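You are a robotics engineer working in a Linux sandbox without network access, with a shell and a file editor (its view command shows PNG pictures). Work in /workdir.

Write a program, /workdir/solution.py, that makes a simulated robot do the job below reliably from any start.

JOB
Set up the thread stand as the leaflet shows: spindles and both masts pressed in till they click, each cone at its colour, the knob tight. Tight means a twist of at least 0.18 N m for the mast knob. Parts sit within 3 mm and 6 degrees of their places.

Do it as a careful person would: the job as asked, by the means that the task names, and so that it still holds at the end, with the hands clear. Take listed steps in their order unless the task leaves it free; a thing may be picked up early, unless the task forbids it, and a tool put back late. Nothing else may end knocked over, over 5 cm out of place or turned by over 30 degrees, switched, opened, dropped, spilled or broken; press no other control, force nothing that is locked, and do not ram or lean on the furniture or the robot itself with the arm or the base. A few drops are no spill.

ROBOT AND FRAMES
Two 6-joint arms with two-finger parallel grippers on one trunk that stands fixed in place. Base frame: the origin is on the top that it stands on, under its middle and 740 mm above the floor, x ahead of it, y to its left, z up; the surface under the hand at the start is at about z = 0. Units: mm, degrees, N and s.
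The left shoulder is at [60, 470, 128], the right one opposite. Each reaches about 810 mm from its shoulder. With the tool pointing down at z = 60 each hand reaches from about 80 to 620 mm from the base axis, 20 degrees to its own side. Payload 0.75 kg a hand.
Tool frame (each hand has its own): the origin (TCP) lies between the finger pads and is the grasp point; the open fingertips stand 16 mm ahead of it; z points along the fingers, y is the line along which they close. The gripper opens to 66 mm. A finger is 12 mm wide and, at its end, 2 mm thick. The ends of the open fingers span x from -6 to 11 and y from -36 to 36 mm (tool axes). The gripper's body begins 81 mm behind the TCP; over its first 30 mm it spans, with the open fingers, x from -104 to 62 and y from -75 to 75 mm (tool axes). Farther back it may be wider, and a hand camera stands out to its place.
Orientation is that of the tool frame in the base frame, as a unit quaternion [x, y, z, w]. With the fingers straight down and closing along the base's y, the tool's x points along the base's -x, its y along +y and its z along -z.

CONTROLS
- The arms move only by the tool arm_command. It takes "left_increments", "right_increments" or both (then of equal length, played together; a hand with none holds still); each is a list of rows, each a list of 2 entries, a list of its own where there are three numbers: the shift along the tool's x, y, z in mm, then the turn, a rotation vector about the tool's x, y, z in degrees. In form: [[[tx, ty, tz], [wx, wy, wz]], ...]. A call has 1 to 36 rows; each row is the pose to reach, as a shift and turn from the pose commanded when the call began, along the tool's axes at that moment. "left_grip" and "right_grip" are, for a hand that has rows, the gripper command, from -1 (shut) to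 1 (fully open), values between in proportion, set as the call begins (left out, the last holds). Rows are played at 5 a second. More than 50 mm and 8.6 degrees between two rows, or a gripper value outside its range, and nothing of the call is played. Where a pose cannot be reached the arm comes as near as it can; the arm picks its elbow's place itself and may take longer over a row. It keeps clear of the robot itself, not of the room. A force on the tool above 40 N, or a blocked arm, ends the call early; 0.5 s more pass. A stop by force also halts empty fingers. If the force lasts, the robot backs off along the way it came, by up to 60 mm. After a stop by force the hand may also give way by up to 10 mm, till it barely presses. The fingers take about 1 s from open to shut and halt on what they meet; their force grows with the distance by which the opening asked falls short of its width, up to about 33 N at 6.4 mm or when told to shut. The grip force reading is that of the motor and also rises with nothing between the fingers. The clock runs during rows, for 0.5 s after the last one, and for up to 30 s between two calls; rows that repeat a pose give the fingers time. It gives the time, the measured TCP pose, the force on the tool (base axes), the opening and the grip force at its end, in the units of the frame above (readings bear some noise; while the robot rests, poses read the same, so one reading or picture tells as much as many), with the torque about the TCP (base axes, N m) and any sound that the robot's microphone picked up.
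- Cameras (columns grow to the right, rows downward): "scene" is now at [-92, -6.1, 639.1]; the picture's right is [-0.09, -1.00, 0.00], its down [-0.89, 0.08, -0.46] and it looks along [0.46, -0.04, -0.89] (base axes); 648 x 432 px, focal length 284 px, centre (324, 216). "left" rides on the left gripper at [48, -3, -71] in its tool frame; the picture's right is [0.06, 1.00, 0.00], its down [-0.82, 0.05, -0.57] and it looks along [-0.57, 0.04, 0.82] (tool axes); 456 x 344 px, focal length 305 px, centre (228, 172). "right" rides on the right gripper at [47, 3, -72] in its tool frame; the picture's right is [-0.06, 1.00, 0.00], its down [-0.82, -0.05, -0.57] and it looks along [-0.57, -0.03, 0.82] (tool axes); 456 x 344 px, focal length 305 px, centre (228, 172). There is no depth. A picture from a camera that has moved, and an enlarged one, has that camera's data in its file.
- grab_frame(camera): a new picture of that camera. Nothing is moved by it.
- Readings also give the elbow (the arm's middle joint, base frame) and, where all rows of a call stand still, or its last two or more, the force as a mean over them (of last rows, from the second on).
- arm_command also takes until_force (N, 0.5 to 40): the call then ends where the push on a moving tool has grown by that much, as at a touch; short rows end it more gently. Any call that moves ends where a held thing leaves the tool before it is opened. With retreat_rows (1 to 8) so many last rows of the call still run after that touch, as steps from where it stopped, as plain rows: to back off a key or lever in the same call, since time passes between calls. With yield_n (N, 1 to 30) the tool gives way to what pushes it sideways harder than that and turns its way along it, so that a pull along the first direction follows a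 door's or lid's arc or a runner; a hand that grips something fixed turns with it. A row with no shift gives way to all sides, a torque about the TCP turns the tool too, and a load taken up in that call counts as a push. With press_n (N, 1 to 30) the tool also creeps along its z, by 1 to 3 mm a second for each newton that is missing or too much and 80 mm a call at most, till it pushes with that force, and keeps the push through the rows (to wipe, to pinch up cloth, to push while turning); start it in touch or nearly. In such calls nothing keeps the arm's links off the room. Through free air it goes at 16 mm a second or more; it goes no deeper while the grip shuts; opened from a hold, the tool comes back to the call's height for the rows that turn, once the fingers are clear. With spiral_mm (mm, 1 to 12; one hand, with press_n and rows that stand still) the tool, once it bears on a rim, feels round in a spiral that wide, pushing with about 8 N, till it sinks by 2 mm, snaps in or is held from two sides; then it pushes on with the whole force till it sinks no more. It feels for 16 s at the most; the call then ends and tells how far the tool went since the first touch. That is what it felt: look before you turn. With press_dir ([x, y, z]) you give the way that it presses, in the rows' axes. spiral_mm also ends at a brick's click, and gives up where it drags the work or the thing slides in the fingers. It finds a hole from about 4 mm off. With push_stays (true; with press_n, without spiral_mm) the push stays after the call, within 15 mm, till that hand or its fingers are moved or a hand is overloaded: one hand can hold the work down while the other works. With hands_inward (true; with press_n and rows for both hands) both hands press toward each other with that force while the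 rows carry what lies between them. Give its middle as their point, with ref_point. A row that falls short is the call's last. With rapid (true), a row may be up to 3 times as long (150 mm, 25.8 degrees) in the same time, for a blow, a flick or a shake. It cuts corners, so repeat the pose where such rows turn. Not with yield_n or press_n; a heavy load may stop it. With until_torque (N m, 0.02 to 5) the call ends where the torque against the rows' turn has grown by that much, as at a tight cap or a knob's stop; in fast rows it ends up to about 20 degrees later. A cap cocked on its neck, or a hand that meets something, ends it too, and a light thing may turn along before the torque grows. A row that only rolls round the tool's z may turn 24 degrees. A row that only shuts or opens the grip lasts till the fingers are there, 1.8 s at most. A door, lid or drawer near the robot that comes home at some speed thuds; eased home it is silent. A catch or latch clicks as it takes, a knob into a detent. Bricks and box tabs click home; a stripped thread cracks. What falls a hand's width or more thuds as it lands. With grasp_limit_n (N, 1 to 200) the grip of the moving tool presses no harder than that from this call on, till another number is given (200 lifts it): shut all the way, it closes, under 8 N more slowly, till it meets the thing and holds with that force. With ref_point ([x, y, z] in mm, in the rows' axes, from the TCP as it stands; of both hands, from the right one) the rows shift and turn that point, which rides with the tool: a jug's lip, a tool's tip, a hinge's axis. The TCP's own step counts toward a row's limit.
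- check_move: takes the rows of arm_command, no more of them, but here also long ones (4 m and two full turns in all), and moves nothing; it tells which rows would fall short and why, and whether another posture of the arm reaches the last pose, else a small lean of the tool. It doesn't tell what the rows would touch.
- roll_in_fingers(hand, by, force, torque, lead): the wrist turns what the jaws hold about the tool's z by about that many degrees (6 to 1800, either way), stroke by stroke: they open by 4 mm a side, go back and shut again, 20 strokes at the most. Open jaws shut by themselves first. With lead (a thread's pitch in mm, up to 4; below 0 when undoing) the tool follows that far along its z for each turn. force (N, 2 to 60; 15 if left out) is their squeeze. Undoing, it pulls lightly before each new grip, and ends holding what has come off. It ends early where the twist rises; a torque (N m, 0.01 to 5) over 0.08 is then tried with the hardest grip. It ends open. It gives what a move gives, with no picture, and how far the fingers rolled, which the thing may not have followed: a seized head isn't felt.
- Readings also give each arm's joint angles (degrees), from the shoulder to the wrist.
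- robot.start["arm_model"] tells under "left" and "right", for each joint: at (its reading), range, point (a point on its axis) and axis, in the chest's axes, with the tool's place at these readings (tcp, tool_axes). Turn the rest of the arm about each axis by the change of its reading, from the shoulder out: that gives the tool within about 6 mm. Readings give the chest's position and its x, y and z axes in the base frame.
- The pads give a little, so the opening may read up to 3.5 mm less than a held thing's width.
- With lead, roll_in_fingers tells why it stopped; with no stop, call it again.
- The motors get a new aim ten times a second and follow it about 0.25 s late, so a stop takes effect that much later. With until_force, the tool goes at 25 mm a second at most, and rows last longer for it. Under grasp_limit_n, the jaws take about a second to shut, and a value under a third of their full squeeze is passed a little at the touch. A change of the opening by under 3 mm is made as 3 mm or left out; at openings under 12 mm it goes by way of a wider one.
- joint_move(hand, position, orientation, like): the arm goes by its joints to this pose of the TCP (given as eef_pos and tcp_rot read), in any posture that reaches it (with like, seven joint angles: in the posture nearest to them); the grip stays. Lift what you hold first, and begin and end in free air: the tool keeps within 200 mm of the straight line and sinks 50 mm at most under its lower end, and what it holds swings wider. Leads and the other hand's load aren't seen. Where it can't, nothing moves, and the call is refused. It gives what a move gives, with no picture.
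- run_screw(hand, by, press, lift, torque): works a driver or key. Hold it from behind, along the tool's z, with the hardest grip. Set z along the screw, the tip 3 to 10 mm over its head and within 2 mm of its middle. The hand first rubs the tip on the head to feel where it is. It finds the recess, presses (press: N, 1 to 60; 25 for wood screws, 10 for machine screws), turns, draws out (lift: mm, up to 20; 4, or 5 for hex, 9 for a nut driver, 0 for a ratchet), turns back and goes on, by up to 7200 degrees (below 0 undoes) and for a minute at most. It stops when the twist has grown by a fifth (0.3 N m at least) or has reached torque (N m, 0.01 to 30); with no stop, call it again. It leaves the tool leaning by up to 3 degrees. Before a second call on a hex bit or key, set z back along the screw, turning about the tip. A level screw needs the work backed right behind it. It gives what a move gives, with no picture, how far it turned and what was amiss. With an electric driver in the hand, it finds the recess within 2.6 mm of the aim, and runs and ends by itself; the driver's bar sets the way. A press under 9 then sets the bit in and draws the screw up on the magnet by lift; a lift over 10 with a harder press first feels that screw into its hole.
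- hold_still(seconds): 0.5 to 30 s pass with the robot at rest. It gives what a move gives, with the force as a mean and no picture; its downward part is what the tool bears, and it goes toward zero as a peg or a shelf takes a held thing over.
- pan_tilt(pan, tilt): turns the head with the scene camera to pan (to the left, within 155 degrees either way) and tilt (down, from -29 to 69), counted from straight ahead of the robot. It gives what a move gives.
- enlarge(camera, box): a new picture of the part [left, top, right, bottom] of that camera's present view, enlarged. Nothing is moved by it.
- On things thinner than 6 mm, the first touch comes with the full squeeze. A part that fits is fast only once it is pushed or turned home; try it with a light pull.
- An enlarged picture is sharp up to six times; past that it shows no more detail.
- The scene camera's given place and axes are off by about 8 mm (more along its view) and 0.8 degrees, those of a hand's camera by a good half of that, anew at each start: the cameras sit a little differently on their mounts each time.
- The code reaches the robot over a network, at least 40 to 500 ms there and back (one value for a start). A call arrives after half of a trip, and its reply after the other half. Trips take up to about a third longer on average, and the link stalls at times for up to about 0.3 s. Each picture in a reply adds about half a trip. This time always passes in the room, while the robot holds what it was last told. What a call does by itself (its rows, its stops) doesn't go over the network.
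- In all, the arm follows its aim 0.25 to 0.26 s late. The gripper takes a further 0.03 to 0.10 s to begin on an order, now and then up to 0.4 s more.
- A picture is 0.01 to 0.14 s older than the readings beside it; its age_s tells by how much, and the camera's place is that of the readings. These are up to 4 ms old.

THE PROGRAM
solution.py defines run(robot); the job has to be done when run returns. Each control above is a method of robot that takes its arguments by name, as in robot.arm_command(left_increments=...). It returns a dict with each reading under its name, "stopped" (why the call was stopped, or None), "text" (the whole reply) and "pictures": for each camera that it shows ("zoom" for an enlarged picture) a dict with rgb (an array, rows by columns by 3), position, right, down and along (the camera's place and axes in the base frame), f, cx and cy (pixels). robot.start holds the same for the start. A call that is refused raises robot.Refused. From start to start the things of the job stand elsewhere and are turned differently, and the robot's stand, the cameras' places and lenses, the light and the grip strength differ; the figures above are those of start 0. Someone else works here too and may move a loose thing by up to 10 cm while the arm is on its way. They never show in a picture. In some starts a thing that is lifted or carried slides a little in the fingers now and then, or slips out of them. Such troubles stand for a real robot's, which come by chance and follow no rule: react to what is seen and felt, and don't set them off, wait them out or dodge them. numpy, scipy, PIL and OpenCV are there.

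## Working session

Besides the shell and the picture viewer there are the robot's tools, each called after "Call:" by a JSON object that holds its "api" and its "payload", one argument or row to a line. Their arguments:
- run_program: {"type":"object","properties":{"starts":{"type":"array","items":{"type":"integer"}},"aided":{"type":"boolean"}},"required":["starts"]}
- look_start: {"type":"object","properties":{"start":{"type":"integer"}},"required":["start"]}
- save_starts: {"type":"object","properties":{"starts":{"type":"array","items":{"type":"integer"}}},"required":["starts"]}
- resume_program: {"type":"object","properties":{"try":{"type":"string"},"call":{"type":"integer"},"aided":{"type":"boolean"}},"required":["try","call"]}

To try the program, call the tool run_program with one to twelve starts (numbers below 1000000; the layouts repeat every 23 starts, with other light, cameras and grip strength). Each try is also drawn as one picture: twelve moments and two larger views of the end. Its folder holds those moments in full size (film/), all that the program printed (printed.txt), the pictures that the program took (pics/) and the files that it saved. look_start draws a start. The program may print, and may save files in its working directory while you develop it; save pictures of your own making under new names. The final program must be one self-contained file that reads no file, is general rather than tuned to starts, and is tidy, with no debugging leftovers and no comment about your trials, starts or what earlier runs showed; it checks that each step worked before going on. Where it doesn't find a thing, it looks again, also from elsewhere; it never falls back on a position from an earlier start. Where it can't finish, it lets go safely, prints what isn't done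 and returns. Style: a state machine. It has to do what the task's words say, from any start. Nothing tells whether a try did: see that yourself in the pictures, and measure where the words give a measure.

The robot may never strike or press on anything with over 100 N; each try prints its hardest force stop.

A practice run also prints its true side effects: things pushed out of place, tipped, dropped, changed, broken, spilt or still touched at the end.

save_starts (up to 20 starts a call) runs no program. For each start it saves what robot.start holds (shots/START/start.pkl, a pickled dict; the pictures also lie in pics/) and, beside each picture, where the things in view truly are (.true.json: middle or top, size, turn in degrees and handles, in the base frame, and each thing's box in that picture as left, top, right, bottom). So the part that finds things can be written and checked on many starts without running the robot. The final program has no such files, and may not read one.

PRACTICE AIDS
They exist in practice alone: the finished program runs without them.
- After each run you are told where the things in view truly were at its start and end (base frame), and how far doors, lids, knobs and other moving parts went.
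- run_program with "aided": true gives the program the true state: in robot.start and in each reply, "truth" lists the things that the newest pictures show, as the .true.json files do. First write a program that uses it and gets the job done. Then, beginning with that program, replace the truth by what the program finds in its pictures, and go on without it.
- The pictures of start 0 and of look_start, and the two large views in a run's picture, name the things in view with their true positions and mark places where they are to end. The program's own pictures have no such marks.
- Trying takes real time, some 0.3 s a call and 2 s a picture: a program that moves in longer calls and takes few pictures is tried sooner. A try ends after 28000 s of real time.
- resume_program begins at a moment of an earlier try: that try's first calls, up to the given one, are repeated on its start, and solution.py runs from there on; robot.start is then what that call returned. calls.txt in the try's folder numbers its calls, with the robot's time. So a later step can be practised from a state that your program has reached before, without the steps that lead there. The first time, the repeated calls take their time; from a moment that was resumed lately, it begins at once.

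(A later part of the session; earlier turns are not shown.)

```bash
cd /workdir && cat src/a_core.py src/b_fit.py src/c_shapes.py
```

```text
"""Sets up the overlock thread stand as its leaflet shows.

The program finds the parts with the scene camera, calibrates both arms on the stand's
base, slides the base to where the arms can work on it, and fits the parts in the
leaflet's order. Lengths are in mm and angles in radians; poses are 4 x 4 matrices.
"""
import functools
import itertools
from dataclasses import dataclass

import cv2
import numpy as np
from scipy.spatial.transform import Rotation

DEG = np.pi / 180
UP = np.array([0.0, 0.0, 1.0])
HANDS = ("left", "right")
np.set_printoptions(precision=2, suppress=True, linewidth=170)  #DEV
LOG = open("log.txt", "w") if __name__ != "offline" else None  #DEV
def log(*a): print(*a, file=LOG, flush=True)  #DEV


class Setback(Exception):
    """A step did not work; the state machine looks again and has another go."""


# ---------------------------------------------------------------- geometry

def turn(rotvec):
    return cv2.Rodrigues(np.array(rotvec, float))[0]


def rotvec(R):
    return Rotation.from_matrix(R[:3, :3]).as_rotvec()


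def rot_z(a):
    c, s = np.cos(a), np.sin(a)
    return np.array([[c, -s, 0], [s, c, 0], [0, 0, 1]])


def rot_y(a):
    c, s = np.cos(a), np.sin(a)
    return np.array([[c, 0, s], [0, 1, 0], [-s, 0, c]])


def pose(p=(0, 0, 0), R=np.eye(3)):
    T = np.eye(4)
    T[:3, :3], T[:3, 3] = R, p
    return T


def flat(x, y, yaw=0.0, z=0.0):
    return pose((x, y, z), rot_z(yaw))


def inv(T):
    return pose(-T[:3, :3].T @ T[:3, 3], T[:3, :3].T)


def apply(T, points):
    return np.asarray(points, float) @ T[:3, :3].T + T[:3, 3]


def shifted(T, by):
    return pose(by) @ T


def nudge(x):
    """The pose of a shift x[:3] and a rotation vector x[3:]."""
    return pose(x[:3], turn(x[3:]))


def twist(T):
    return np.r_[T[:3, 3], rotvec(T)]


def yaw_of(T):
    return np.arctan2(T[1, 0], T[0, 0])


def lean_of(T):
    return np.arccos(np.clip(T[2, 2], -1, 1))


def wrap(a, period=2 * np.pi):
    return (a + period / 2) % period - period / 2


def norm(v):
    return np.linalg.norm(v, axis=-1)


def gap(A, B):
    """Distance between two poses, seen from above."""
    return norm(A[:2, 3] - B[:2, 3])


def effort(A, B):
    """The length of a move, with a degree of turn counted as 4 mm."""
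    cosine = np.clip((np.sum(A[:3, :3] * B[:3, :3]) - 1) / 2, -1, 1)
    return max(norm(A[:3, 3] - B[:3, 3]), 4 * np.arccos(cosine) / DEG)


def between(A, B, shares):
    turned = rotvec(inv(A) @ B)
    return [pose(A[:3, 3] + s * (B[:3, 3] - A[:3, 3]), A[:3, :3] @ turn(s * turned)) for s in shares]


def straight(A, B, step):
    """Poses on the straight way from A to B, slowing down at both ends."""
    n = int(1.5 * effort(A, B) / step) + 1
    return between(A, B, (1 - np.cos(np.pi * np.arange(1, n + 1) / n)) / 2)


def tool_down(p, heading, tilt=0.0):
    """The tool at p, its camera looking along heading, its fingers tilted that way."""
    return pose(p, rot_z(heading) @ rot_y(np.pi - tilt))


def heading_of(T):
    return np.arctan2(-T[0, 1], T[1, 1])


# ---------------------------------------------------------------- arm kinematics

SHOULDER = {"left": np.array([60.0, 470.0, 128.0]), "right": np.array([60.0, -470.0, 128.0])}
UPPER_ARM = np.array([59.55, 0.0, 300.0])
FOREARM, HAND = 300.0, 199.73
JOINT_LOW = np.array([-150, -70, 24, -120, 12, -163]) * DEG
JOINT_HIGH = np.array([150, 66, 168, 120, 120, 163]) * DEG


def links(hand, q):
    """Where the upper arm's corner, the elbow and the wrist are, and the tool's pose."""
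    R = rot_z(q[0]) @ rot_y(q[1])
    corner = SHOULDER[hand] + R[:, 2] * UPPER_ARM[2]
    elbow = SHOULDER[hand] + R @ UPPER_ARM
    R = R @ rot_y(q[2])
    wrist = elbow + R[:, 2] * FOREARM
    R = R @ rot_z(q[3]) @ rot_y(q[4]) @ rot_z(q[5])
    return corner, elbow, wrist, pose(wrist + R[:, 2] * HAND, R)


def forward(hand, q):
    return links(hand, q)[3]


def difference(T, S):
    """The shift and the turn from S to T, in the base's axes."""
    return np.r_[(T - S)[:3, 3], rotvec(T @ inv(S))]


def jacobian(hand, q):
    return np.transpose([difference(forward(hand, q + dq), forward(hand, q)) for dq in 1e-5 * np.eye(6)]) / 1e-5


def inverse(hand, T):
    """Joint angles for a tool pose, elbow up; None beyond the arm's reach."""
    w = T[:3, 3] - T[:3, 2] * HAND - SHOULDER[hand]
    upper, d = norm(UPPER_ARM), norm(w)
    if not 20 < d < upper + FOREARM:
        return None
    bend = np.arctan2(UPPER_ARM[0], UPPER_ARM[2])
    waist = np.arctan2(w[1], w[0])
    shoulder = (np.arctan2(norm(w[:2]), w[2]) - bend
                - np.arccos((upper ** 2 + d ** 2 - FOREARM ** 2) / (2 * upper * d)))
    elbow = np.pi + bend - np.arccos((upper ** 2 + FOREARM ** 2 - d ** 2) / (2 * upper * FOREARM))
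    M = (rot_z(waist) @ rot_y(shoulder + elbow)).T @ T[:3, :3]
    return np.array([waist, shoulder, elbow, np.arctan2(M[1, 2], M[0, 2]),
                     np.arccos(np.clip(M[2, 2], -1, 1)), np.arctan2(M[2, 1], -M[2, 0])])


def joint_room(q):
    """How far each joint is from the ends of its range, and the arm from folding onto itself."""
    folded = 0.22 * q[1] + q[2] + 0.3 * q[4] * np.cos(q[3])
    return np.r_[np.minimum(q - JOINT_LOW, JOINT_HIGH - q), 167 * DEG - folded]


def joint_margin(q):
    return -np.pi if q is None else joint_room(q).min()


def joint_friction(hand, q):
    """How far each joint sags under its aim, and how far it trails it when it moves."""
    _, elbow, wrist, T = links(hand, q)
    out = rot_z(q[0])[:, 0]
    reach = [(p - SHOULDER[hand]) @ out for p in (elbow, wrist, T[:3, 3])]
    load = np.dot(reach, [0.0091, 0.0084, 0.0029])
    sag = np.array([0, -0.1 - 0.174 * load, -0.33, 0, -0.4 * (reach[2] - reach[1]) / 300, 0])
    trail = np.array([0.09, 0.55 + 0.082 * abs(load), 0.42, 0.11, 0.21, 0.15])
    return sag * DEG, trail * DEG


# ---------------------------------------------------------------- fitting outlines to pictures

# What tells a thing's side of an edge from the other side, as weights on log R, G, B.
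BRIGHT = np.ones(3) / 3
DARK = -BRIGHT
GREY = np.array([0.55, -1.95, 1.4])     # against the table's green and the rack's wood, lit or in shadow
BLACK = GREY + 0.4 * DARK
RED = np.array([0.7, -0.7, 0.0])
ANY = np.zeros(3)

# Log red and log blue over green, less those of the table.
TABLE_CHROMA = np.float32([-0.24, -0.12])
COLOURS = {"table": (0, 0), "white": (0.2, 0.08), "black": (0.2, 0.08), "wood": (0.5, -0.2), "red": (1.0, 0.1),
           "orange": (0.8, -0.36), "teal": (-0.5, 0.17), "purple": (0.53, 0.7), "yellow": (0.3, -0.8)}
NEAREST_COLOUR = np.argmin([norm(np.dstack(np.mgrid[-64:64, -64:64]) / 50 - c) for c in COLOURS.values()], 0)


class View:
    """A picture, with the pose that its camera reported and the pose that it really had.

    cover holds for each pixel the height below which something else hides what is there.
    """

    def __init__(self, picture, camera):
        self.camera, self.rgb, self.f = camera, picture["rgb"], picture["f"]
        u, _, vt = np.linalg.svd(np.array([picture[k] for k in ("right", "down", "along")]).T)
        self.reported = self.pose = pose(picture["position"], u @ vt)
        self.centre = np.array([picture["cx"], picture["cy"]])
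        self.size = np.array(self.rgb.shape[1::-1])
        self.cover = np.full(self.rgb.shape[:2], -np.inf, "f4")
        self.blurred = {}

    def soft(self, sigma):
        if sigma not in self.blurred:
            self.blurred[sigma] = np.log(cv2.GaussianBlur(self.rgb.astype("f4"), (0, 0), sigma) + 30)
        return self.blurred[sigma]

    def pixels(self, in_camera):
        return in_camera[..., :2] / np.maximum(in_camera[..., 2:], 1) * self.f + self.centre

    def project(self, points):
        return self.pixels(apply(inv(self.pose), points))

    def rays(self, uv):
        xy = (np.asarray(uv, float) - self.centre) / self.f
        return np.concatenate([xy, np.ones_like(xy[..., :1])], -1) @ self.pose[:3, :3].T

    def on_plane(self, uv, z):
        """The points at height z that these pixels show."""
        rays = self.rays(uv)
        return self.pose[:3, 3] + rays * (z - self.pose[2, 3]) / np.minimum(rays[..., 2:], -1e-3)

    def at(self, image, uv):
        i = np.clip(uv, 0, self.size - 1).astype(int)
        return image[i[..., 1], i[..., 0]]

    def sees(self, uv, z):
        return ((uv > 3) & (uv < self.size - 3)).all(-1) & (z > self.at(self.cover, uv))

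    def hide(self, points, top=np.inf, margin=2.5):
        """Covers what lies behind a convex body with these corners, up to the height top."""
        c = apply(inv(self.pose), points)
        c = c[c[:, 2] > 15]
        if len(c) > 2:
            hull, mask = cv2.convexHull(self.pixels(c).astype("i4")), np.zeros(self.cover.shape, "u1")
            cv2.fillConvexPoly(mask, hull, 1)
            cv2.polylines(mask, [hull], True, 1, int(2 * margin * self.f / np.median(c[:, 2])) + 2)
            v, u = np.nonzero(mask)
            rays, middle = self.rays(np.c_[u, v]), points[:, :2].mean(0)
            away = max(norm(middle - self.pose[:2, 3]) - norm(points[:, :2] - middle).max(), 0)
            met = self.pose[2, 3] + away * rays[:, 2] / (norm(rays[:, :2]) + 1e-9)
            self.cover[v, u] = np.maximum(self.cover[v, u], np.minimum(met, top))

    def sample(self, uv, sigma):
        return sample(self.soft(sigma), uv)

    def colours(self):
        """For each pixel, its place in COLOURS, judged against the table's green."""
        light = np.log(cv2.GaussianBlur(self.rgb.astype("f4"), (0, 0), 1.2) + 10)
        chroma = light[..., ::2] - light[..., 1:2]
        green = (chroma.mean(-1) < -0.12) & (np.abs(chroma[..., 0] - chroma[..., 1]) < 0.3)
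        chroma -= np.median(chroma[green], 0) if green.sum() > 500 else TABLE_CHROMA
        steps = np.clip(chroma * 50 + 64.5, 0, 127).astype("u1")
        colours = NEAREST_COLOUR[steps[..., 0], steps[..., 1]]
        table, level = (colours == 0).astype("f4"), light.mean(-1)
        near = [cv2.blur(cv2.blur(a, (121, 121)), (121, 121)) for a in (level * table, table)]
        around = (near[0] + 0.01 * np.median(level)) / (near[1] + 0.01)
        colours[(colours == 1) & (level < around - 0.25)] = 2
        colours[(colours == 0) & (level < around - 0.55)] = 2
        return colours

    def shows(self, colour, points):
        """Which of these points are in view, and which of those have this colour."""
        c = apply(inv(self.pose), points)
        uv = self.pixels(c)
        seen = self.sees(uv, np.asarray(points)[..., 2]) & (c[..., 2] > 20)
        return seen, seen & (self.at(self.colours, uv) == list(COLOURS).index(colour))


def sample(image, uv):
    points = (uv - 0.5).astype("f4").reshape(-1, 2)
    padded = np.pad(points, ((0, -len(points) % 256), (0, 0))).reshape(-1, 256, 2)
    values = cv2.remap(image, padded, None, cv2.INTER_LINEAR, borderMode=cv2.BORDER_REPLICATE)
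    return values.reshape((-1,) + image.shape[2:])[:len(points)].reshape(uv.shape[:-1] + image.shape[2:])


class Outline:
    """Points on the edges of a thing that can be seen from eye, in the thing's frame."""

    def __init__(self, eye):
        self.eye, self.rows = eye, []

    def add(self, points, along, outward, contrast, shown=True):
        rows = np.hstack(np.broadcast_arrays(points, along, outward, contrast))
        self.rows.append(rows[np.broadcast_to(shown, len(rows))])

    def line(self, a, b, outward, contrast, n):
        a, b = np.array(a, float), np.array(b, float)
        steps = (np.arange(n)[:, None] + 0.7) / (n + 0.4)
        self.add(a + (b - a) * steps, (b - a) / norm(b - a), outward, contrast)

    def ring(self, centre, radius, contrast, n, facing=(-2, 2)):
        """A level circle, as far as its cosine towards the eye lies within facing."""
        a = np.arange(n) * 2 * np.pi / n
        out = np.c_[np.cos(a), np.sin(a), np.zeros(n)]
        points = np.add(centre, radius * out)
        cosine = ((self.eye - points) * out).sum(1) / norm(self.eye - points)
        self.add(points, np.cross(UP, out), out, contrast, (cosine > facing[0]) & (cosine < facing[1]))

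    def flanks(self, r0, z0, r1, z1, contrast, n):
        """The two silhouette lines of a cone round the z axis."""
        cosine = (r0 + (r1 - r0) / (z1 - z0) * (self.eye[2] - z0)) / (norm(self.eye[:2]) + 1e-9)
        if abs(cosine) < 0.95:
            for side in (-1, 1):
                out = rot_z(np.arctan2(self.eye[1], self.eye[0]) + side * np.arccos(cosine))[:, 0]
                self.line(out * r0 + UP * z0, out * r1 + UP * z1, out, contrast, n)

    def rectangle(self, centre, half, contrast, spacing, near=True, far=True):
        """A level rectangle; near and far choose the sides that face the eye or face away."""
        for axis, side in itertools.product((0, 1), (-1, 1)):
            out, along = np.eye(3)[axis] * side, np.eye(3)[1 - axis] * half[1 - axis]
            middle = np.add(centre, out * half[axis])
            if near if (self.eye - middle) @ out > 0 else far:
                n = max(3, round(2 * half[1 - axis] / spacing))
                self.line(middle - along, middle + along, out, contrast, n)

    def post(self, half, z0, z1, contrast, n):
        """The two silhouette edges of an upright square bar."""
        for sx, sy in itertools.product((-1, 1), (-1, 1)):
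            if (self.eye[0] * sx > half) != (self.eye[1] * sy > half):
                out = np.array([sx, sy, 0.0])
                self.line(out * half + UP * z0, out * half + UP * z1, out, contrast, n)


def outline_in(view, shape, T):
    """A shape's edge points at pose T that the view shows: points, pixels, normals, contrasts."""
    M = inv(view.pose) @ T
    outline = Outline(inv(M)[:3, 3])
    shape(outline)
    points, along, out, contrast = np.split(np.vstack(outline.rows), 4, axis=1)
    in_camera = apply(M, points)
    uv = view.pixels(in_camera)
    normal = (view.pixels(apply(M, points + 0.1 * along)) - uv)[:, ::-1] * [1, -1]
    normal /= norm(normal)[:, None] + 1e-9
    normal *= np.where(((view.pixels(apply(M, points + 0.1 * out)) - uv) * normal).sum(1) < 0, -1, 1)[:, None]
    shown = view.sees(uv, apply(T, points)[:, 2]) & (in_camera[:, 2] > 20)
    return points[shown], uv[shown], normal[shown], contrast[shown]


def edge_strength(step, contrast):
    return np.where(contrast.any(-1), (step * contrast).sum(-1), 0.58 * norm(step))


def nearest_edges(view, uv, normal, contrast, reach):
    """How far along each normal the best edge lies, in pixels, and how strong it is."""
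    step = 1.0 if reach <= 6 else 2.0 if reach <= 16 else 3.0
    t = np.arange(-np.ceil(reach / step) - 2, np.ceil(reach / step) + 3) * step
    across = (normal[:, ::-1] * [1, -1])[:, None, None] * (np.array([-1.5, 0, 1.5]) * step)[:, None]
    profile = view.sample(uv[:, None, None] + normal[:, None, None] * t[:, None, None] + across, 0.7 * step).mean(2)
    s = edge_strength(profile[:, :-2] - profile[:, 2:], contrast[:, None])
    middle, t = s[:, 1:-1], t[2:-2]
    peak = (middle >= s[:, :-2]) & (middle > s[:, 2:]) & (middle > 0)
    i = np.arange(len(uv))
    j = np.argmax(np.where(peak, np.sqrt(np.abs(middle)) * np.exp(-0.5 * (t / reach) ** 2), -1), 1)
    a, b, c = s[i, j], s[i, j + 1], s[i, j + 2]
    offset = t[j] + step * np.clip(0.5 * (a - c) / np.minimum(a - 2 * b + c, -1e-9), -0.5, 0.5)
    return offset, np.where(peak[i, j], b, 0)


class Fit:
    """A shape's pose fitted to the edges in some views, starting from a guess.

    quality is the share of the outline in view that was found, faint edges counting less,
    count the number of points found, and information the inverse covariance of the pose.
    """

    def __init__(self, views, shape, guess, spread, reaches=(12, 8, 5, 3, 2, 2), faint=0.03):
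        self.pose, self.quality, self.count, self.information = guess, 0.0, 0, np.zeros((6, 6))
        moved = np.zeros(6)
        for reach in reaches:
            rows = np.vstack([self.measure(view, shape, reach) for view in views])
            shown = len(rows)
            rows = rows[rows[:, 7] > faint]
            if len(rows) < 6:
                self.quality, self.count = 0.0, 0
                return
            J, offset, trust = rows[:, :6] @ spread, rows[:, 6], np.minimum(rows[:, 7] / (4 * faint), 1)
            step = np.zeros(6)
            for scale in np.maximum(reach / np.array([2, 3, 4, 5]), 0.5):
                weight = trust / (1 + ((offset - J @ step) / scale) ** 2) ** 2 / (2 * scale) ** 2
                step = np.linalg.solve(J.T @ (J * weight[:, None]) + np.eye(6), J.T @ (weight * offset) - moved)
            moved += step
            self.pose = self.pose @ nudge(spread @ step)
            found = np.abs(offset - J @ step) < 0.6 * max(reach, 2)
            self.count, self.quality = int(found.sum()), np.sqrt(trust[found]).sum() / shown
            self.information = rows[:, :6].T @ (rows[:, :6] * weight[:, None])

    def measure(self, view, shape, reach):
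        points, uv, normal, contrast = outline_in(view, shape, self.pose)
        if not len(points):
            return np.zeros((0, 8))
        M = inv(view.pose) @ self.pose
        c = apply(M, points)
        g = np.c_[normal, -(normal * c[:, :2]).sum(1) / c[:, 2]] * view.f / c[:, 2:] @ M[:3, :3]
        return np.c_[g, np.cross(points, g), np.transpose(nearest_edges(view, uv, normal, contrast, reach))]


def spread(shift, rise=0.0, lean=0.0, yaw=0.0, pivot=0.0):
    """How far a pose may be off in its own axes, leaning about a point at height pivot."""
    modes = np.diag(np.r_[np.broadcast_to(shift, 2), rise, np.broadcast_to(lean, 2), yaw].astype(float))
    modes[:3, 3:] = np.cross(UP * pivot, modes[3:, 3:].T).T
    return modes


def search(view, shape, T, spans, about=None, step=3.0, count=1, cap=0.25):
    """The poses near T at which a shape's outline meets the most edges, with their scores.

    spans tells how far it may be shifted along and turned about the axes of the frame about.
    """
    about = T if about is None else about
    outline = outline_in(view, shape, T)
    points, uv, normal, contrast = (column[::len(column) // 130 + 1] for column in outline)
    if len(uv) < 8:
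        return [(T, -1.0)]
    local, to_camera = apply(inv(about) @ T, points), inv(view.pose) @ about
    travels = np.array([np.median(norm(view.pixels(apply(to_camera @ nudge(x), local)) - uv)) for x in np.diag(spans)])
    while np.prod(2 * np.round(travels / step) + 1) > 12000:
        step *= 1.15
    steps = [np.arange(-n, n + 1) / max(n, 1) for n in np.round(travels / step)]
    nudges = np.array(list(itertools.product(*steps))) * spans
    moved = local @ Rotation.from_rotvec(-nudges[:, 3:]).as_matrix() + nudges[:, None, :3]
    at, half, sigma = view.pixels(apply(to_camera, moved)), normal * step * 0.8, round(0.7 * step, 1)
    strength = edge_strength(view.sample(at - half, sigma) - view.sample(at + half, sigma), contrast)
    scores = (np.clip(strength, -cap / 3, cap) * view.sees(at, apply(T, points)[:, 2])).mean(1) / cap
    best = []
    for _ in range(count):
        i = scores.argmax()
        best.append((about @ nudge(nudges[i]) @ inv(about) @ T, scores[i]))
        scores[np.abs(((at - at[i]) * normal).sum(-1)).mean(1) < 1.5 * step] = -1
    return best


def locate(view, shape, guess, spans, loose, about=None):
    """The best fit of a shape, tried at the guess and at the likeliest poses within spans of it."""
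    starts = [guess] + [T for T, _ in search(view, shape, guess, spans, about, count=4)]
    fits = [Fit([view], shape, T, loose, reaches=(6, 4, 3, 2, 2)) for T in starts]
    expected = 0.7 * len(outline_in(view, shape, guess)[0])
    for fit in fits:
        fit.quality *= min(1, (len(outline_in(view, shape, fit.pose)[0]) + 1) / (expected + 1))
    return max(fits, key=lambda fit: fit.quality - 0.002 * effort(fit.pose, guess))


# ---------------------------------------------------------------- the parts

# Each part's frame lies in the middle of its underside. The base's x runs along its row of seats.
SEATS = {"orange": -145.0, "teal": -60.0, "purple": 60.0, "yellow": 145.0}
SEAT_RADIUS, SEAT_TOP, PLATE_TOP, SOCKET_TOP = 28.0, 23.2, 11.3, 39.0
TAG_Y = -41.2


def base_shape(o):
    for x in SEATS.values():
        o.ring((x, 0, SEAT_TOP), SEAT_RADIUS, BRIGHT, 28)
        o.ring((x, 0, SEAT_TOP - 0.5), 3.64, DARK, 10, facing=(-0.2, 2))
        o.rectangle((x, TAG_Y, PLATE_TOP), (19.6, 7.1), ANY, 5)
    o.rectangle((0, -3.45, PLATE_TOP), (184.25, 48.05), BRIGHT, 9, near=False)
    o.rectangle((0, 0, SOCKET_TOP), (14.2, 14.2), BRIGHT, 6)
    o.rectangle((0, 0, SOCKET_TOP), (7.9, 7.9), DARK, 4)


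def rack_shape(o):
    o.rectangle((0, 0, 25), (97, 20), RED, 5, near=False)
    o.rectangle((0, 0, 0), (97, 20), RED, 5, far=False)


def spindle_shape(o):
    o.ring((0, 0, 87), 3.5, GREY, 28)
    o.ring((0, 0, 10), 5.8, ANY, 16, facing=(0.1, 2))
    o.flanks(5.8, 14, 5.8, 78, ANY, 8)


def holder_shape(o):
    o.ring((0, 0, 32), 6.4, DARK, 16)
    o.ring((0, 0, 32), 13.2, BLACK, 24, facing=(-2, -0.4))
    o.ring((0, 0, 32), 13.2, BRIGHT, 16, facing=(-0.1, 2))
    o.ring((0, 0, 4), 23.9, BLACK, 40, facing=(-0.3, 0))
    o.ring((0, 0, 0), 23.9, BLACK, 40, facing=(0, 2))


def cone_shape(o):
    o.ring((0, 0, 95), 12.8, BRIGHT, 28, facing=(-2, 0))
    o.ring((0, 0, 95), 8.8, DARK, 24)
    o.ring((0, 0, 86.5), 12.8, BRIGHT, 28, facing=(0.15, 2))
    o.ring((0, 0, 82.7), 21.3, ANY, 32, facing=(-2, -0.2))
    o.ring((0, 0, 7), 29.8, ANY, 32, facing=(0, 2))
    o.flanks(29.8, 8, 21.8, 78, ANY, 14)


def mast_shape(o):
    o.rectangle((0, 0, 158), (4.7, 4.7), GREY, 1.5)
    o.rectangle((0, 0, 141), (7.7, 7.7), GREY, 2, far=False)
    o.post(7.7, 5, 141, ANY, 20)
    o.rectangle((0, 0, 0), (7.7, 7.7), ANY, 3, far=False)


def extension_shape(o):
    o.ring((0, 0, 115), 3, GREY, 16, facing=(-2, 0))
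    o.rectangle((0, 0, 104), (4.7, 4.7), ANY, 1.5, far=False)
    o.rectangle((0, 0, 90), (7.6, 7.6), GREY, 2, far=False)
    o.post(7.6, 45, 90, ANY, 8)
    o.rectangle((0, 0, 0), (9.2, 9.2), BLACK, 2.5, far=False)
    o.post(9.2, 0, 20, BLACK, 5)


def bar_shape(o):
    o.rectangle((0, 0, 14), (160, 11.6), BLACK, 6, near=False)
    o.rectangle((0, 0, 0), (160, 11.6), BLACK, 6, far=False)
    o.rectangle((0, 0, 13.3), (5.15, 5.15), DARK, 2.5)
    for x in SEATS.values():
        o.ring((x, 0, 14.7), 6.9, BRIGHT, 14)
        o.ring((x, 0, 14.7), 2.8, DARK, 8)


def knob_shape(o):
    o.ring((0, 0, 16), 15, RED, 32, facing=(-2, 0))
    o.ring((0, 0, 0.7), 15, RED, 32, facing=(0.05, 2))
    o.ring((0, 0, 18), 13.06, ANY, 32)


def finger_corners(opening, side):
    """A finger's corners as the hand's camera sees them, from its outer side round its tip."""
    corners = np.array([[15.97, 15.29, -20], [9.56, 1.22, 11.76], [6.7, -1.46, 11.76],
                        [0.68, -1.5, 11.33], [-9.71, 1.12, -20]])
    return (corners + [0, opening / 2, 0]) * [1, side, 1]


def open_fingers_shape(o):
    for side in (-1, 1):
        outer, tip, front, back, inner = finger_corners(66, side)
        o.line(tip, outer, (1, 0, 1), DARK, 20)
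        o.line(front, back, (0, -side, 0), DARK, 8)
        o.line(back, inner, (0, -side, 0), DARK, 20)


def block(half_x, half_y, bottom, top, x=0.0, y=0.0, radius=0.0):
    """A solid: an upright box, widened all round by radius."""
    return x, y, half_x, half_y, radius, bottom, top


def rod(radius, bottom, top, x=0.0, y=0.0):
    return block(0, 0, bottom, top, x, y, radius)


@functools.cache
def skin(solid, spacing=12.0):
    """Points all over a solid's sides."""
    x, y, half_x, half_y, radius, bottom, top = solid
    if radius:
        a = np.linspace(0, 2 * np.pi, max(8, int(7 * radius / spacing)), endpoint=False)
        rim = radius * np.c_[np.cos(a), np.sin(a)]
    else:
        xs, ys = (np.linspace(-h, h, int(2 * h / spacing) + 2) for h in (half_x, half_y))
        rim = np.array([(u, v) for u in xs for v in ys if abs(u) == half_x or abs(v) == half_y])
    heights = np.linspace(bottom, top, int((top - bottom) / (2 * spacing)) + 2)
    return np.array([(x + u, y + v, z) for z in heights for u, v in rim])


@dataclass(eq=False)
class Kind:
    """A kind of thing: how it looks, and for a part how it is held and where it goes."""

    name: str
    shape: object
    solids: tuple
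    patch: tuple = None     # the solid that shows the thing's colour
    sides: int = 0          # turns about z that leave it the same; 0 for a round thing
    grip: float = 0.0       # height of the fingers' hold on it
    width: float = 0.0      # its width there
    tilts: tuple = None     # how far the hand may be tilted on it, backward and forward
    entry: float = 0.0      # its height over the table where it meets its place on the stand
    seat: float = 0.0       # and where it is home

    def skin(self):
        return np.vstack([skin(solid) for solid in self.solids])

    @property
    def height(self):
        return max(solid[-1] for solid in self.solids)


BASE = Kind("base", base_shape,
            (block(185, 48.5, 0, PLATE_TOP, y=-3.5), block(14.2, 14.2, 0, SOCKET_TOP),
             *[rod(SEAT_RADIUS, 0, SEAT_TOP, x) for x in SEATS.values()]),
            patch=block(185, 48.5, 11, 12, y=-3.5), sides=1)
RACK = Kind("rack", rack_shape, (block(97, 20, 0, 25),), patch=block(97, 20, 5, 24), sides=2)
SPINDLE = Kind("spindle", spindle_shape, (rod(5.8, 0, 87),),
               grip=64, width=11.6, tilts=(-20 * DEG, 20 * DEG), entry=SEAT_TOP, seat=12.7)
HOLDER = Kind("cone holder", holder_shape, (rod(24, 0, 5), rod(17.5, 5, 32)), patch=rod(17, 2, 28),
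              grip=15.5, width=34, tilts=(-15 * DEG, 30 * DEG), entry=99.7, seat=SEAT_TOP)
CONE = Kind("cone", cone_shape, (rod(30, 0, 30), rod(27.2, 30, 60), rod(23.8, 60, 83), rod(12.8, 83, 95)),
            patch=rod(23, 8, 70), grip=72, width=45.5, tilts=(-40 * DEG, 50 * DEG), entry=99.7, seat=26)
MAST = Kind("lower mast", mast_shape, (block(8, 8, 0, 141), block(5, 5, 141, 158)), sides=4,
            grip=125, width=15.5, tilts=(-20 * DEG, 20 * DEG), entry=SOCKET_TOP, seat=12)
EXTENSION = Kind("mast extension", extension_shape,
                 (block(9.5, 9.5, 0, 24), block(7.8, 7.8, 24, 90), block(5, 5, 90, 104), rod(3, 104, 115)),
                 patch=rod(9, 2, 20), sides=4, grip=68, width=15.3, tilts=(-20 * DEG, 20 * DEG), entry=170, seat=151.5)
BAR = Kind("guide bar", bar_shape, (block(160, 11.6, 0, 14.7),), patch=block(160, 11.6, 7, 14), sides=2,
           grip=9.5, width=23.2, tilts=(-15 * DEG, 15 * DEG), entry=266.5, seat=241.5)
KNOB = Kind("knob", knob_shape, (rod(15, 0, 18),), patch=rod(14, 3, 17),
            grip=12, width=29, tilts=(-30 * DEG, 30 * DEG), entry=266.5, seat=261)

# Where the spindles and the lower mast stand in their rack, along it and up.
RACK_SLOTS = [(SPINDLE, x, 15.0) for x in (-77.0, -39.0, -1.0, 37.0)] + [(MAST, 77.0, 4.0)]


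# ---------------------------------------------------------------- the hand

PAD = np.array([2.5, 0.0, 9.0])     # where the fingers hold a thing, in the tool's frame
TIPS = np.array([3.0, 0.0, 16.0])   # where the shut fingers end
RAIL = block(24, 56, -120, -78)     # the fingers slide along it


def finger_points(opening, side, back=-78.0):
    """Points all over a finger, from its tip to so far behind the TCP."""
    points = []
    for z in np.linspace(16, back, int((16 - back) / 12) + 1):
        s = (16 - z) / 94
        for x, y in itertools.product(np.linspace(-2 - 26 * s, 9.5 + 18 * s, 2 + int(4 * s)),
                                      np.linspace(-1.5 + 7 * s, 1.5 + 40 * s, 2 + int(2.9 * s))):
            points.append((x, side * (opening / 2 + y), z))
    return np.array(points)


@functools.cache
def hand_points(opening):
    """Points all over the hand: fingers, rail, wrist, camera and the housing opposite it."""
    housing = [block(41, half, -145, -85, x=-65) for half in (24, 12)]
    body = [RAIL, block(12, 56, -120, -78), *housing, rod(34, -200, -120), block(20, 14, -95, -62, x=44)]
    return np.vstack([finger_points(opening, -1), finger_points(opening, 1), *map(skin, body)])
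```

```bash
cd /workdir && cat src/d_rig.py src/e_arm.py src/f_world.py
```

```text
# ---------------------------------------------------------------- calibration

class Calibration:
    """Estimates how the cameras and joints differ from their readings, and where the base is.

    Every picture of the base or of the open fingers gives that thing's pose relative to
    the camera; one least-squares problem makes all of them agree.
    """

    SCENE = slice(0, 6)
    JOINTS = {"left": slice(6, 12), "right": slice(18, 24)}
    MOUNT = {"left": slice(12, 18), "right": slice(24, 30)}
    PRIOR = np.r_[9, 9, 12, [0.8 * DEG] * 3,
                  np.tile(np.r_[np.array([1.2, 0.5, 0.5, 3, 2, 2]) * DEG, 4, 4, 4, [0.45 * DEG] * 3], 2)]
    NOISE = np.r_[0.3, 0.3, 0.4, [0.08 * DEG] * 3]

    def __init__(self, start):
        self.x = np.zeros(len(self.PRIOR))
        self.sightings = []
        self.reported_mount = {hand: inv(read_pose(start, hand)) @ View(start["pictures"][hand], hand).reported
                               for hand in HANDS}

    def offsets(self, hand):
        return self.x[self.JOINTS[hand]]

    def mount(self, hand, x=None):
        return self.reported_mount[hand] @ nudge((self.x if x is None else x)[self.MOUNT[hand]])

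    def camera(self, name, reported, x=None):
        """The true pose of a camera that reports this one."""
        x = self.x if x is None else x
        if name == "scene":
            return reported @ nudge(x[self.SCENE])
        q = inverse(name, reported @ inv(self.reported_mount[name]))
        return forward(name, q + x[self.JOINTS[name]]) @ self.mount(name, x)

    def base(self):
        return flat(*self.x[-3:])

    def base_has_moved(self, guess):
        self.x = np.r_[self.x, guess[:2, 3], yaw_of(guess)]

    def misfit(self, x, name, reported, index, camera_in_thing, weights):
        if index is None:
            thing_in_camera = inv(self.mount(name, x))
        else:
            thing_in_camera = inv(self.camera(name, reported, x)) @ flat(*x[index:index + 3])
        return weights @ twist(camera_in_thing @ thing_in_camera)

    def add(self, view, fit, of_base=True):
        H = fit.information
        H = H - H @ np.linalg.solve(H + np.diag(self.NOISE ** -2), H)
        values, vectors = np.linalg.eigh(H)
        weights = (vectors * np.sqrt(np.maximum(values, 0))).T
        name, index = view.camera, len(self.x) - 3
        sighting = (name, view.reported, index if of_base else None, inv(fit.pose) @ view.pose, weights)
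        own = np.r_[self.SCENE] if name == "scene" else np.r_[self.JOINTS[name], self.MOUNT[name]]
        columns = np.r_[own, index:index + 3]
        slopes = [self.misfit(self.x + dx, *sighting) - self.misfit(self.x, *sighting)
                  for dx in 1e-5 * np.eye(len(self.x))[columns]]
        self.sightings.append((sighting, columns, np.transpose(slopes) / 1e-5))
        self.solve()

    def solve(self):
        n = len(self.PRIOR)
        prior = np.r_[self.PRIOR, np.tile([100, 100, 1], (len(self.x) - n) // 3)] ** -2.0
        for round_ in range(6):
            H, g = np.diag(prior), np.r_[prior[:n] * self.x[:n], np.zeros(len(self.x) - n)]
            for sighting, columns, J in self.sightings:
                r = self.misfit(self.x, *sighting)
                weight = 1 / np.sqrt(1 + r @ r / 16) if round_ else 1
                H[np.ix_(columns, columns)] += weight * J.T @ J
                g[columns] += weight * J.T @ r
            self.x = self.x - np.linalg.solve(H, g)
        self.residuals = np.array([norm(self.misfit(self.x, *s[0])) for s in self.sightings]).round(1)  #DEV


def read_pose(reading, hand):
    return pose(reading[hand + "_eef_pos"], Rotation.from_quat(reading[hand + "_tcp_rot"]).as_matrix())


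# ---------------------------------------------------------------- the robot

class Rig:
    """The robot with its latest readings and its calibration."""

    def __init__(self, robot):
        self.robot, self.reading, self.clicks = robot, robot.start, 0
        self.calibration = Calibration(robot.start)
        self.arms = {hand: Arm(self, hand) for hand in HANDS}

    def call(self, control, **arguments):
        try:
            reply = getattr(self.robot, control)(**arguments)
        except self.robot.Refused as refusal:
            raise Setback(f"{control} was refused: {refusal}")
        if "left_eef_pos" in reply:
            self.reading = reply
        self.clicks += "snap" in str(reply.get("heard"))
        self.calls = getattr(self, "calls", 0) + 1  #DEV
        more = [l for l in reply["text"].split("\n") if not l.startswith(("left_", "right_", "chest", "head", "time", "left joints", "right joints", "stops so far"))]  #DEV
        if more and control not in ("grab_frame", "enlarge"): log("      #%d" % self.calls, control, more)  #DEV
        return reply

    def view(self, picture, camera):
        view = View(picture, camera)
        view.pose = self.calibration.camera(camera, view.reported)
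        view.number = self.calls  #DEV
        return view

    def overview(self):
        """A sharp picture of the whole table, put together from six enlarged ones."""
        tiles = [[self.call("enlarge", camera="scene", box=[left, top, left + 216, top + 144])["pictures"]["zoom"]
                  for left in (0, 216, 432)] for top in (60, 204)]
        rgb = np.vstack([np.hstack([tile["rgb"] for tile in row]) for row in tiles])
        return self.view({**tiles[0][0], "rgb": rgb}, "scene")


class Arm:
    """Moves a hand to true poses, allowing for its joints' offsets, sag and friction."""

    STIFFNESS = np.array([200, 350, 350, 100, 150, 50]) * 1000.0    # of the joints, N mm per radian
    STICK = np.array([0.04, 0.12, 0.12, 0.15, 0.12, 0.15]) * DEG    # a joint is not reversed for less
    TOUCH = 5.5                                                     # a greater force is no noise

    def __init__(self, rig, hand):
        self.rig, self.hand, self.joints = rig, hand, (None, None)
        self.resync(0)

    def read(self, what):
        return self.rig.reading[f"{self.hand}_{what}"]

    def read_joints(self):
        """The joint angles that agree best with both the joints' readings and the tool's."""
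        if self.joints[0] is not self.rig.reading:
            q = np.delete(self.read("joint angles"), 2) * DEG * ((-1, 1, 1, -1, 1, -1) if self.hand == "left" else 1)
            weights = 1 / np.repeat([0.08, 0.06 * DEG], 3)
            J = jacobian(self.hand, q) * weights[:, None]
            misfit = difference(read_pose(self.rig.reading, self.hand), forward(self.hand, q)) * weights
            self.joints = self.rig.reading, q + np.linalg.solve(J.T @ J + np.eye(6) / (0.03 * DEG) ** 2, J.T @ misfit)
        return self.joints[1]

    def pose(self):
        return forward(self.hand, self.read_joints() + self.rig.calibration.offsets(self.hand))

    def opening(self):
        return self.read("gripper_width")

    def force(self):
        return np.array(self.read("wrist_force"))

    def touches(self):
        return norm(self.force()) > self.TOUCH

    def look(self):
        view = self.rig.view(self.rig.call("grab_frame", camera=self.hand)["pictures"][self.hand], self.hand)
        for side in (-1, 1):
            view.hide(apply(self.pose(), finger_points(self.opening(), side, back=-60)), margin=1.0)
        return view

    def trailing(self):
        """For each joint, how far (-1 to 1) the aim has gone into the friction's dead band."""
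        q = self.read_joints()
        sag, band = joint_friction(self.hand, q)
        return np.clip((self.aim - q - sag) / band, -1, 1)

    def aims(self, poses):
        """The joint aims that make the hand pass through these poses, and the last trailing."""
        q, trailing, aims = self.read_joints(), self.trailing(), []
        for T in poses:
            wanted = inverse(self.hand, T)
            if wanted is None:
                raise Setback("a pose is out of reach")
            wanted = wanted - self.rig.calibration.offsets(self.hand)
            way = np.sign(wanted - q)
            moves = np.abs(wanted - q) > self.STICK * (1 - trailing * way) / 2
            q, trailing = np.where(moves, wanted, q), np.where(moves, way, trailing)
            sag, band = joint_friction(self.hand, q)
            aims.append(q + sag + band * trailing)
        return aims, trailing

    def lead(self, force):
        """How far the aim has to lead the joints for the hand to push with this force."""
        return force @ jacobian(self.hand, self.read_joints())[:3] / self.STIFFNESS

    def command(self, aims, opening=None, **options):
        """Plays joint aims in one call; tells why it was stopped, if it was."""
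        to_start = inv(forward(self.hand, self.aim))
        rows = [twist(to_start @ forward(self.hand, aim)) for aim in aims]
        options[self.hand + "_increments"] = [[r[:3].tolist(), (r[3:] / DEG).tolist()] for r in rows]
        if opening is not None:
            options[self.hand + "_grip"] = float(np.clip(opening / 33 - 1, -1, 1))
        stopped = self.rig.call("arm_command", **options)["stopped"]
        TRACE.append((self.hand, self.aim, np.array(aims), self.read_joints(), self.read("wrist_force") + self.read("moment"), stopped, self.opening(), self.rig.calls))  #DEV
        self.aim = self.read_joints() if stopped else aims[-1]
        return stopped

    def play(self, aims, opening=None):
        """Plays any number of joint aims, with more between them where a step is too long for a row."""
        rows = [self.aim]
        for aim in aims:
            step = twist(inv(forward(self.hand, rows[-1])) @ forward(self.hand, aim))
            n = int(max(norm(step[:3]) / 46, norm(step[3:]) / (8 * DEG))) + 1
            rows += list(np.linspace(rows[-1], aim, n + 1)[1:])
        for some in np.array_split(rows[1:] + rows[-1:], (len(rows) + 35) // 36):
            stopped = self.command(some, opening)
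            if stopped:
                raise Setback(f"the {self.hand} arm was stopped: {stopped}")

    def resync(self, trailing):
        q = self.read_joints()
        sag, band = joint_friction(self.hand, q)
        self.aim = q + sag + band * trailing

    def glide(self, *route, step=15.0, opening=None):
        """Goes through the poses of a route in straight lines."""
        self.follow([T for A, B in zip((self.pose(), *route), route) for T in straight(A, B, step)], opening)
        if step < 15: log("      glide", self.pose()[:3, 3] - route[-1][:3, 3], (rotvec(self.pose() @ inv(route[-1])) / DEG).round(1), "z %.1f" % route[-1][2, 3], self.read("wrist_force"))  #DEV

    def swing(self, T, opening=None):
        """Goes to T with every joint turning evenly."""
        joints = np.linspace(inverse(self.hand, self.pose()), inverse(self.hand, T), int(effort(self.pose(), T) / 30) + 2)
        self.follow([forward(self.hand, q) for q in joints[1:]], opening)

    def follow(self, poses, opening=None):
        before = self.read_joints()
        aims, trailing = self.aims(poses)
        self.play(aims, opening)
        if not self.touches():
            went_along = (self.read_joints() - before) * trailing > 0.05 * DEG
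            self.resync(np.where(went_along, trailing, self.trailing()))

    def ease(self, T, hops, back=UP):
        """Comes to T from one side in hops, each of which corrects the error of the one before."""
        for hop in hops:
            self.glide(shifted(T, back * hop), step=6)

    def settle(self, T, within=1.2):
        """Corrects what is left of the error at T, unless the hand touches something."""
        for _ in range(3):
            if norm(difference(self.pose(), T)[:3] * (1, 1, 0.7)) > within and not self.touches():
                self.glide(T, step=6)

    def relax(self):
        """Takes the push off the hand where it stands."""
        q = self.read_joints()
        self.play(np.linspace(self.aim, q + joint_friction(self.hand, q)[0], 4)[1:])

    def set_opening(self, opening):
        self.play([self.aim] * 3, opening)
        log("      opening", opening, self.opening(), self.read("gripper_force"))  #DEV
        return self.opening()

    def press(self, forces=(12, 18, 23, 27, 31, 34, 36, 38, 39)):
        """Pushes down harder and harder until there is a click; tells whether there was."""
        clicks, start = self.rig.clicks, self.pose()
        for force in forces:
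            strayed = (self.pose() - start)[:3, 3]
            wanted = (self.force() - UP * force) * (0.4, 0.4, 1) - strayed * (1, 1, 0)
            aims = np.linspace(self.aim, self.aim + self.lead(wanted), 5)[[1, 2, 3, 4, 4, 4]]
            stopped = self.command(aims)
            log("      press", force, self.pose()[:3, 3] - start[:3, 3], "F", self.read("wrist_force"))  #DEV
            if stopped or self.rig.clicks > clicks or norm(self.pose()[:3, 3] - start[:3, 3]) > 14:
                break
        self.relax()
        return self.rig.clicks > clicks

    def haul(self, poses, force):
        """Passes through poses against about this force, leaning in by as much more as the hand lags.

        It ends early when what it holds begins to work out of the fingers.
        """
        aims, lean, opening = self.aims(poses)[0], self.lead(force), self.opening()
        for i in range(0, len(poses), 3):
            if self.opening() < opening - 0.25:
                break
            self.play([aim + lean for aim in aims[i:i + 3]])
            lean += 0.7 * (inverse(self.hand, poses[i:i + 3][-1]) - inverse(self.hand, self.pose()))
            log("      haul", self.pose()[:3, 3] - poses[i:i + 3][-1][:3, 3], lean / DEG, self.read("wrist_force"), self.opening())  #DEV
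        self.relax()

    def roll(self, to, step, **options):
        """Turns the last joint alone; tells why it was stopped, if it was."""
        end = np.r_[self.aim[:5], to]
        stopped = self.command(np.linspace(self.aim, end, int(abs(to - self.aim[5]) / step) + 2)[1:], **options)
        self.aim = np.r_[end[:5], self.aim[5]]
        log("      roll", (self.read_joints()[5] / DEG).round(1), "lag %.1f" % ((self.aim[5] - self.read_joints()[5]) / DEG), self.pose()[:3, 3], "F", self.read("wrist_force"), "M", self.read("moment"), self.opening())  #DEV
        return stopped

    def wring(self, torque):
        """Turns the last joint on by degrees until it twists this hard; tells the most that it did."""
        twists = [0.0]
        while len(twists) < 14 and twists[-1] < torque:
            self.roll(self.aim[5] + DEG, DEG)
            twists.append(self.read("moment")[2])
        self.relax()
        return max(twists)


# ---------------------------------------------------------------- what is where

# The robot's own fixed parts: the camera's pole and the two shoulders.
ROBOT = Kind("robot", None, (rod(55, 0, 15), rod(42, 0, 700, x=-5), *[
    solid for x, y, _ in SHOULDER.values()
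    for solid in (rod(108, 0, 22, x, y), rod(72, 0, 85, x, y), rod(55, 0, 170, x, y))]))

CELL = 3.0
GRID = np.stack(np.meshgrid(np.arange(-60, 780, CELL), np.arange(-630, 630, CELL), indexing="ij"), -1)


def level(z):
    """The grid of cells over the table, at height z."""
    return np.dstack([GRID, np.full(GRID.shape[:2], float(z))])


def cells(points):
    index = np.clip(np.round((points[..., :2] - GRID[0, 0]) / CELL), 0, np.array(GRID.shape[:2]) - 1).astype(int)
    return index[..., 0], index[..., 1]


def outside(solid, points):
    """How far points lie outside a solid, seen from above."""
    x, y, half_x, half_y, radius = solid[:5]
    return norm(np.maximum(np.abs(points[..., :2] - (x, y)) - (half_x, half_y), 0)) - radius


@dataclass(eq=False)
class Thing:
    kind: Kind
    pose: np.ndarray
    colour: str = None
    slot: tuple = None      # its place in the rack
    seat: float = None      # where along the base it has been fitted
    home: bool = False      # whether it has been pressed home or tightened there
    presses: int = 0        # how often it has stood the hardest push there

    def __str__(self):
        return f"{self.colour} cone" if self.kind is CONE else self.kind.name

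    def same(self, other):
        return self is other or (other is not None and self.slot is not None and self.slot == other.slot)

    def share(self, view, colour):
        """How much of the thing's body has this colour in a view; NaN if it is out of view."""
        x, y, half_x, half_y, radius, bottom, top = self.kind.patch
        inner = skin((x, y, 0.6 * half_x, 0.6 * half_y, 0.6 * radius, bottom, top), 6.0)
        seen, hit = view.shows(colour, apply(self.pose, inner))
        return hit.sum() / seen.sum() if seen.mean() > 0.3 else np.nan

    def is_gone(self, view):
        return self.kind.patch is not None and self.share(view, "table") > 0.6

    def hide_in(self, view):
        for solid in self.kind.solids:
            points = apply(self.pose, skin(solid))
            view.hide(points, points[:, 2].max() - 2)


def candidates(view, kind, colour, count, taken):
    """The likeliest poses of a thing of this colour standing on the table, with their scores."""
    heights = np.linspace(*kind.patch[-2:], 3)
    body = np.mean([view.shows(colour, level(z))[1] for z in heights], 0).astype("f4")
    table = np.max([view.shows("table", level(z))[1] for z in (0, *heights[1:])], 0).astype("f4")
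    body[taken] = 0
    half = int((norm(np.array(kind.patch[2:4])) + kind.patch[4] + 25) / CELL)
    around = np.dstack(np.mgrid[-half:half + 1, -half:half + 1]) * CELL
    yaws = [0.0] if kind.patch[4] else np.arange(0, 180, 4) * DEG
    scores = []
    for yaw in yaws:
        away = outside(kind.patch, around @ rot_z(yaw)[:2, :2])
        within, halo = (away <= 0).astype("f4"), ((away > 8) & (away < 20)).astype("f4")
        share = [cv2.filter2D(image, -1, kernel / kernel.sum(), borderType=cv2.BORDER_CONSTANT)
                 for image, kernel in ((body, within), (table, halo))]
        scores.append(share[0] * share[1])
    score, yaw, found = np.max(scores, 0), np.take(yaws, np.argmax(scores, 0)), []
    for _ in range(count):
        best = np.unravel_index(score.argmax(), score.shape)
        found.append((flat(*GRID[best], yaw[best]), score[best]))
        score[footprint(found[-1][0], [kind.patch], 25)] = 0
    return found


def footprint(T, solids, margin):
    """The cells that these solids cover at pose T."""
    mask = np.zeros(GRID.shape[:2], "u1")
    for solid in solids:
        cv2.fillConvexPoly(mask, cv2.convexHull(np.c_[cells(apply(T, skin(solid)))[::-1]].astype("i4")), 1)
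    return distance_to(mask) <= margin


def distance_to(mask):
    return cv2.distanceTransform((mask == 0).astype("u1"), cv2.DIST_L2, 5) * CELL


def fit_standing(view, kind, guess, shift=6.0, slack=0.0):
    """Fits a thing that stands on the table; slack allows for an uncalibrated camera."""
    yaws = {BASE: (0, 180), EXTENSION: (0, 22, 45, 67)}.get(kind, (0,))
    loose = spread(shift, 12 * slack, DEG * slack, 0.2 if kind is EXTENSION else 0.05 * bool(kind.sides))
    return max((Fit([view], kind.shape, guess @ flat(0, 0, yaw * DEG), loose) for yaw in yaws),
               key=lambda fit: fit.quality)


class World:
    """The things on the table as last seen, the parts fitted so far, and where there is room."""

    WANTED = [(BAR, "black", 1), *[(CONE, colour, 1) for colour in SEATS],
              (HOLDER, "black", 4), (KNOB, "red", 1), (EXTENSION, "black", 1)]

    def __init__(self):
        self.base = self.rack = self.carried = None
        self.loose, self.fitted, self.slots = [], [], None
        self.bare = self.wall_distance = None
        self.shunned = []   # tool poses at which something went wrong

    def racked(self):
        return [Thing(kind, self.rack.pose @ pose((x, 0, z)), slot=(kind, x, z)) for kind, x, z in self.slots]

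    def things(self):
        return [self.base, self.rack, *self.racked(), *self.loose, *self.fitted]

    def obstacles(self, without=None):
        return Obstacles([t for t in self.things() if not t.same(without)], self.wall_distance, self.shunned)

    def take(self, thing):
        self.slots = [slot for slot in self.slots if slot != thing.slot]
        self.loose = [t for t in self.loose if t is not thing]
        self.bare |= footprint(thing.pose, thing.kind.solids, 10) & (thing.slot is None)
        self.carried = thing

    def put(self, thing):
        self.carried = None
        if thing.slot:
            self.slots.append(thing.slot)
        else:
            (self.loose if thing.seat is None else self.fitted).append(thing)

    def move_base(self, T):
        for thing in self.fitted:
            thing.pose = T @ inv(self.base.pose) @ thing.pose
        self.base.pose = T

    def survey(self, view):
        """Finds everything in a picture of the whole table."""
        self.find_base(view)
        self.find_rack(view)
        self.bare = view.shows("table", level(0))[1]
        if self.wall_distance is None:
            self.find_walls(view)
        self.find_loose(view)

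    def find_base(self, view):
        if self.base:
            for thing in self.fitted:
                thing.hide_in(view)
            fit = Fit([view], base_shape, self.base.pose, spread(5, yaw=0.03))
            view.cover[:] = -np.inf
            if fit.quality > 0.6:
                if norm(fit.pose - self.base.pose)[:2].max() > 3:
                    self.move_base(fit.pose)
                return
        guess, score = candidates(view, BASE, "white", 1, self.taken([]))[0]
        fit = fit_standing(view, BASE, guess, slack=not self.base)
        log("base", score, fit.quality, fit.pose[:3, 3])  #DEV
        if score < 0.3 or fit.quality < 0.4:
            raise Setback("the base was not found")
        self.base = self.base or Thing(BASE, np.eye(4), "white")
        self.move_base(flat(*view.on_plane(view.project(apply(fit.pose, UP * 20)), 20)[:2], yaw_of(fit.pose)))

    def find_rack(self, view):
        guess, score = candidates(view, RACK, "wood", 1, self.taken([self.base]))[0]
        if score < 0.4:
            if self.rack is None:
                raise Setback("the rack was not found")
            return
        ways = [fit_standing(view, RACK, guess).pose @ flat(0, 0, yaw) for yaw in (0, np.pi)]
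        if self.rack is None:
            self.slots = list(RACK_SLOTS)
            _, x, z = RACK_SLOTS[-1]
            merits = [search(view, mast_shape, T @ pose((x, 0, z)), (8, 8, 0, 0, 0, 0), step=1.5)[0][1] for T in ways]
            log("rack ways", merits)  #DEV
        else:
            merits = [T[:3, 0] @ self.rack.pose[:3, 0] for T in ways]
        self.rack = Thing(RACK, ways[np.argmax(merits)], "wood")

    def find_walls(self, view):
        """Whatever is pale and large beyond the parts is a wall or the leaflet's stand."""
        pale = view.shows("white", level(0))[1] & (GRID[..., 0] > 380) & (GRID[..., 1] > -250)
        pale &= ~footprint(self.base.pose, BASE.solids, 35)
        pale = distance_to(distance_to(~pale) > 18) <= 18
        pale = distance_to(distance_to(pale) > 70) > 70
        self.wall_distance = distance_to(np.maximum.accumulate(pale, 0))

    def taken(self, things):
        return np.any([footprint(t.pose, t.kind.solids, 5) for t in (Thing(ROBOT, np.eye(4)), *things)], 0)

    def find_loose(self, view):
        """Brings the loose parts up to date; one that is not seen stays unless its place is bare."""
        found, taken = [], self.taken([self.base, self.rack])
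        for kind, colour, count in self.WANTED:
            count -= sum(t.kind is kind and t.colour == colour for t in (*self.fitted, self.carried) if t)
            seen = []
            for guess, score in candidates(view, kind, colour, count + 1, taken) if count else ():
                fit = fit_standing(view, kind, guess)
                if score > (0.62 if colour == "black" else 0.3) and fit.quality > 0.45:
                    seen.append((score * fit.quality, Thing(kind, fit.pose, colour)))
            log("   seen", kind.name, colour, [(round(float(s), 2), t.pose[:2, 3].round().tolist()) for s, t in seen])  #DEV
            seen = [thing for _, thing in sorted(seen, key=lambda s: -s[0])]
            seen += [t for t in self.loose if t.kind is kind and t.colour == colour and not t.is_gone(view)
                     and all(gap(t.pose, other.pose) > 35 for other in seen)]
            found += seen[:count]
            taken |= self.taken(seen[:count])
        self.loose = found


class Obstacles:
    """Tells how far points are from the robot's fixed parts, the walls and some things."""

    LEAN = 0.4      # the leaflet leans back, which leaves more room higher up

    def __init__(self, things, wall_distance, shunned=()):
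        self.wall_distance, self.shunned = wall_distance, shunned
        solids = [(t.pose @ pose((x, y, (bottom + top) / 2)), (half_x, half_y, (top - bottom) / 2), radius)
                  for t in (Thing(ROBOT, np.eye(4)), *things)
                  for x, y, half_x, half_y, radius, bottom, top in t.kind.solids]
        self.frames, self.half, self.radius = (np.array(column, "f4") for column in zip(*solids))
        self.extent = (np.abs(self.frames[:, :3, :3]) @ self.half[..., None])[..., 0] + self.radius[:, None]

    def dislike(self, T):
        return sum(2.0 for S in self.shunned if gap(S, T) < 60 and effort(pose(R=S[:3, :3]), pose(R=T[:3, :3])) < 100)

    def clearance(self, points, enough=50.0):
        low, high = points.min(0), points.max(0)
        near = (np.abs(self.frames[:, :3, 3] - (low + high) / 2) < self.extent + (high - low) / 2 + enough).all(1)
        frames, half = self.frames[near], self.half[near, None]
        d = np.maximum(np.abs((points.astype("f4") - frames[:, None, :3, 3]) @ frames[:, :3, :3]) - half, 0)
        side = np.hypot(d[..., 0], d[..., 1]) - self.radius[near, None]
        solids = np.where(d[..., 2] > 0, np.hypot(np.maximum(side, 0), d[..., 2]), side).min(initial=enough)
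        return min(solids, self.wall_distance[cells(points - points[:, 2:] * (self.LEAN, 0, 0))].min() - 3)
```

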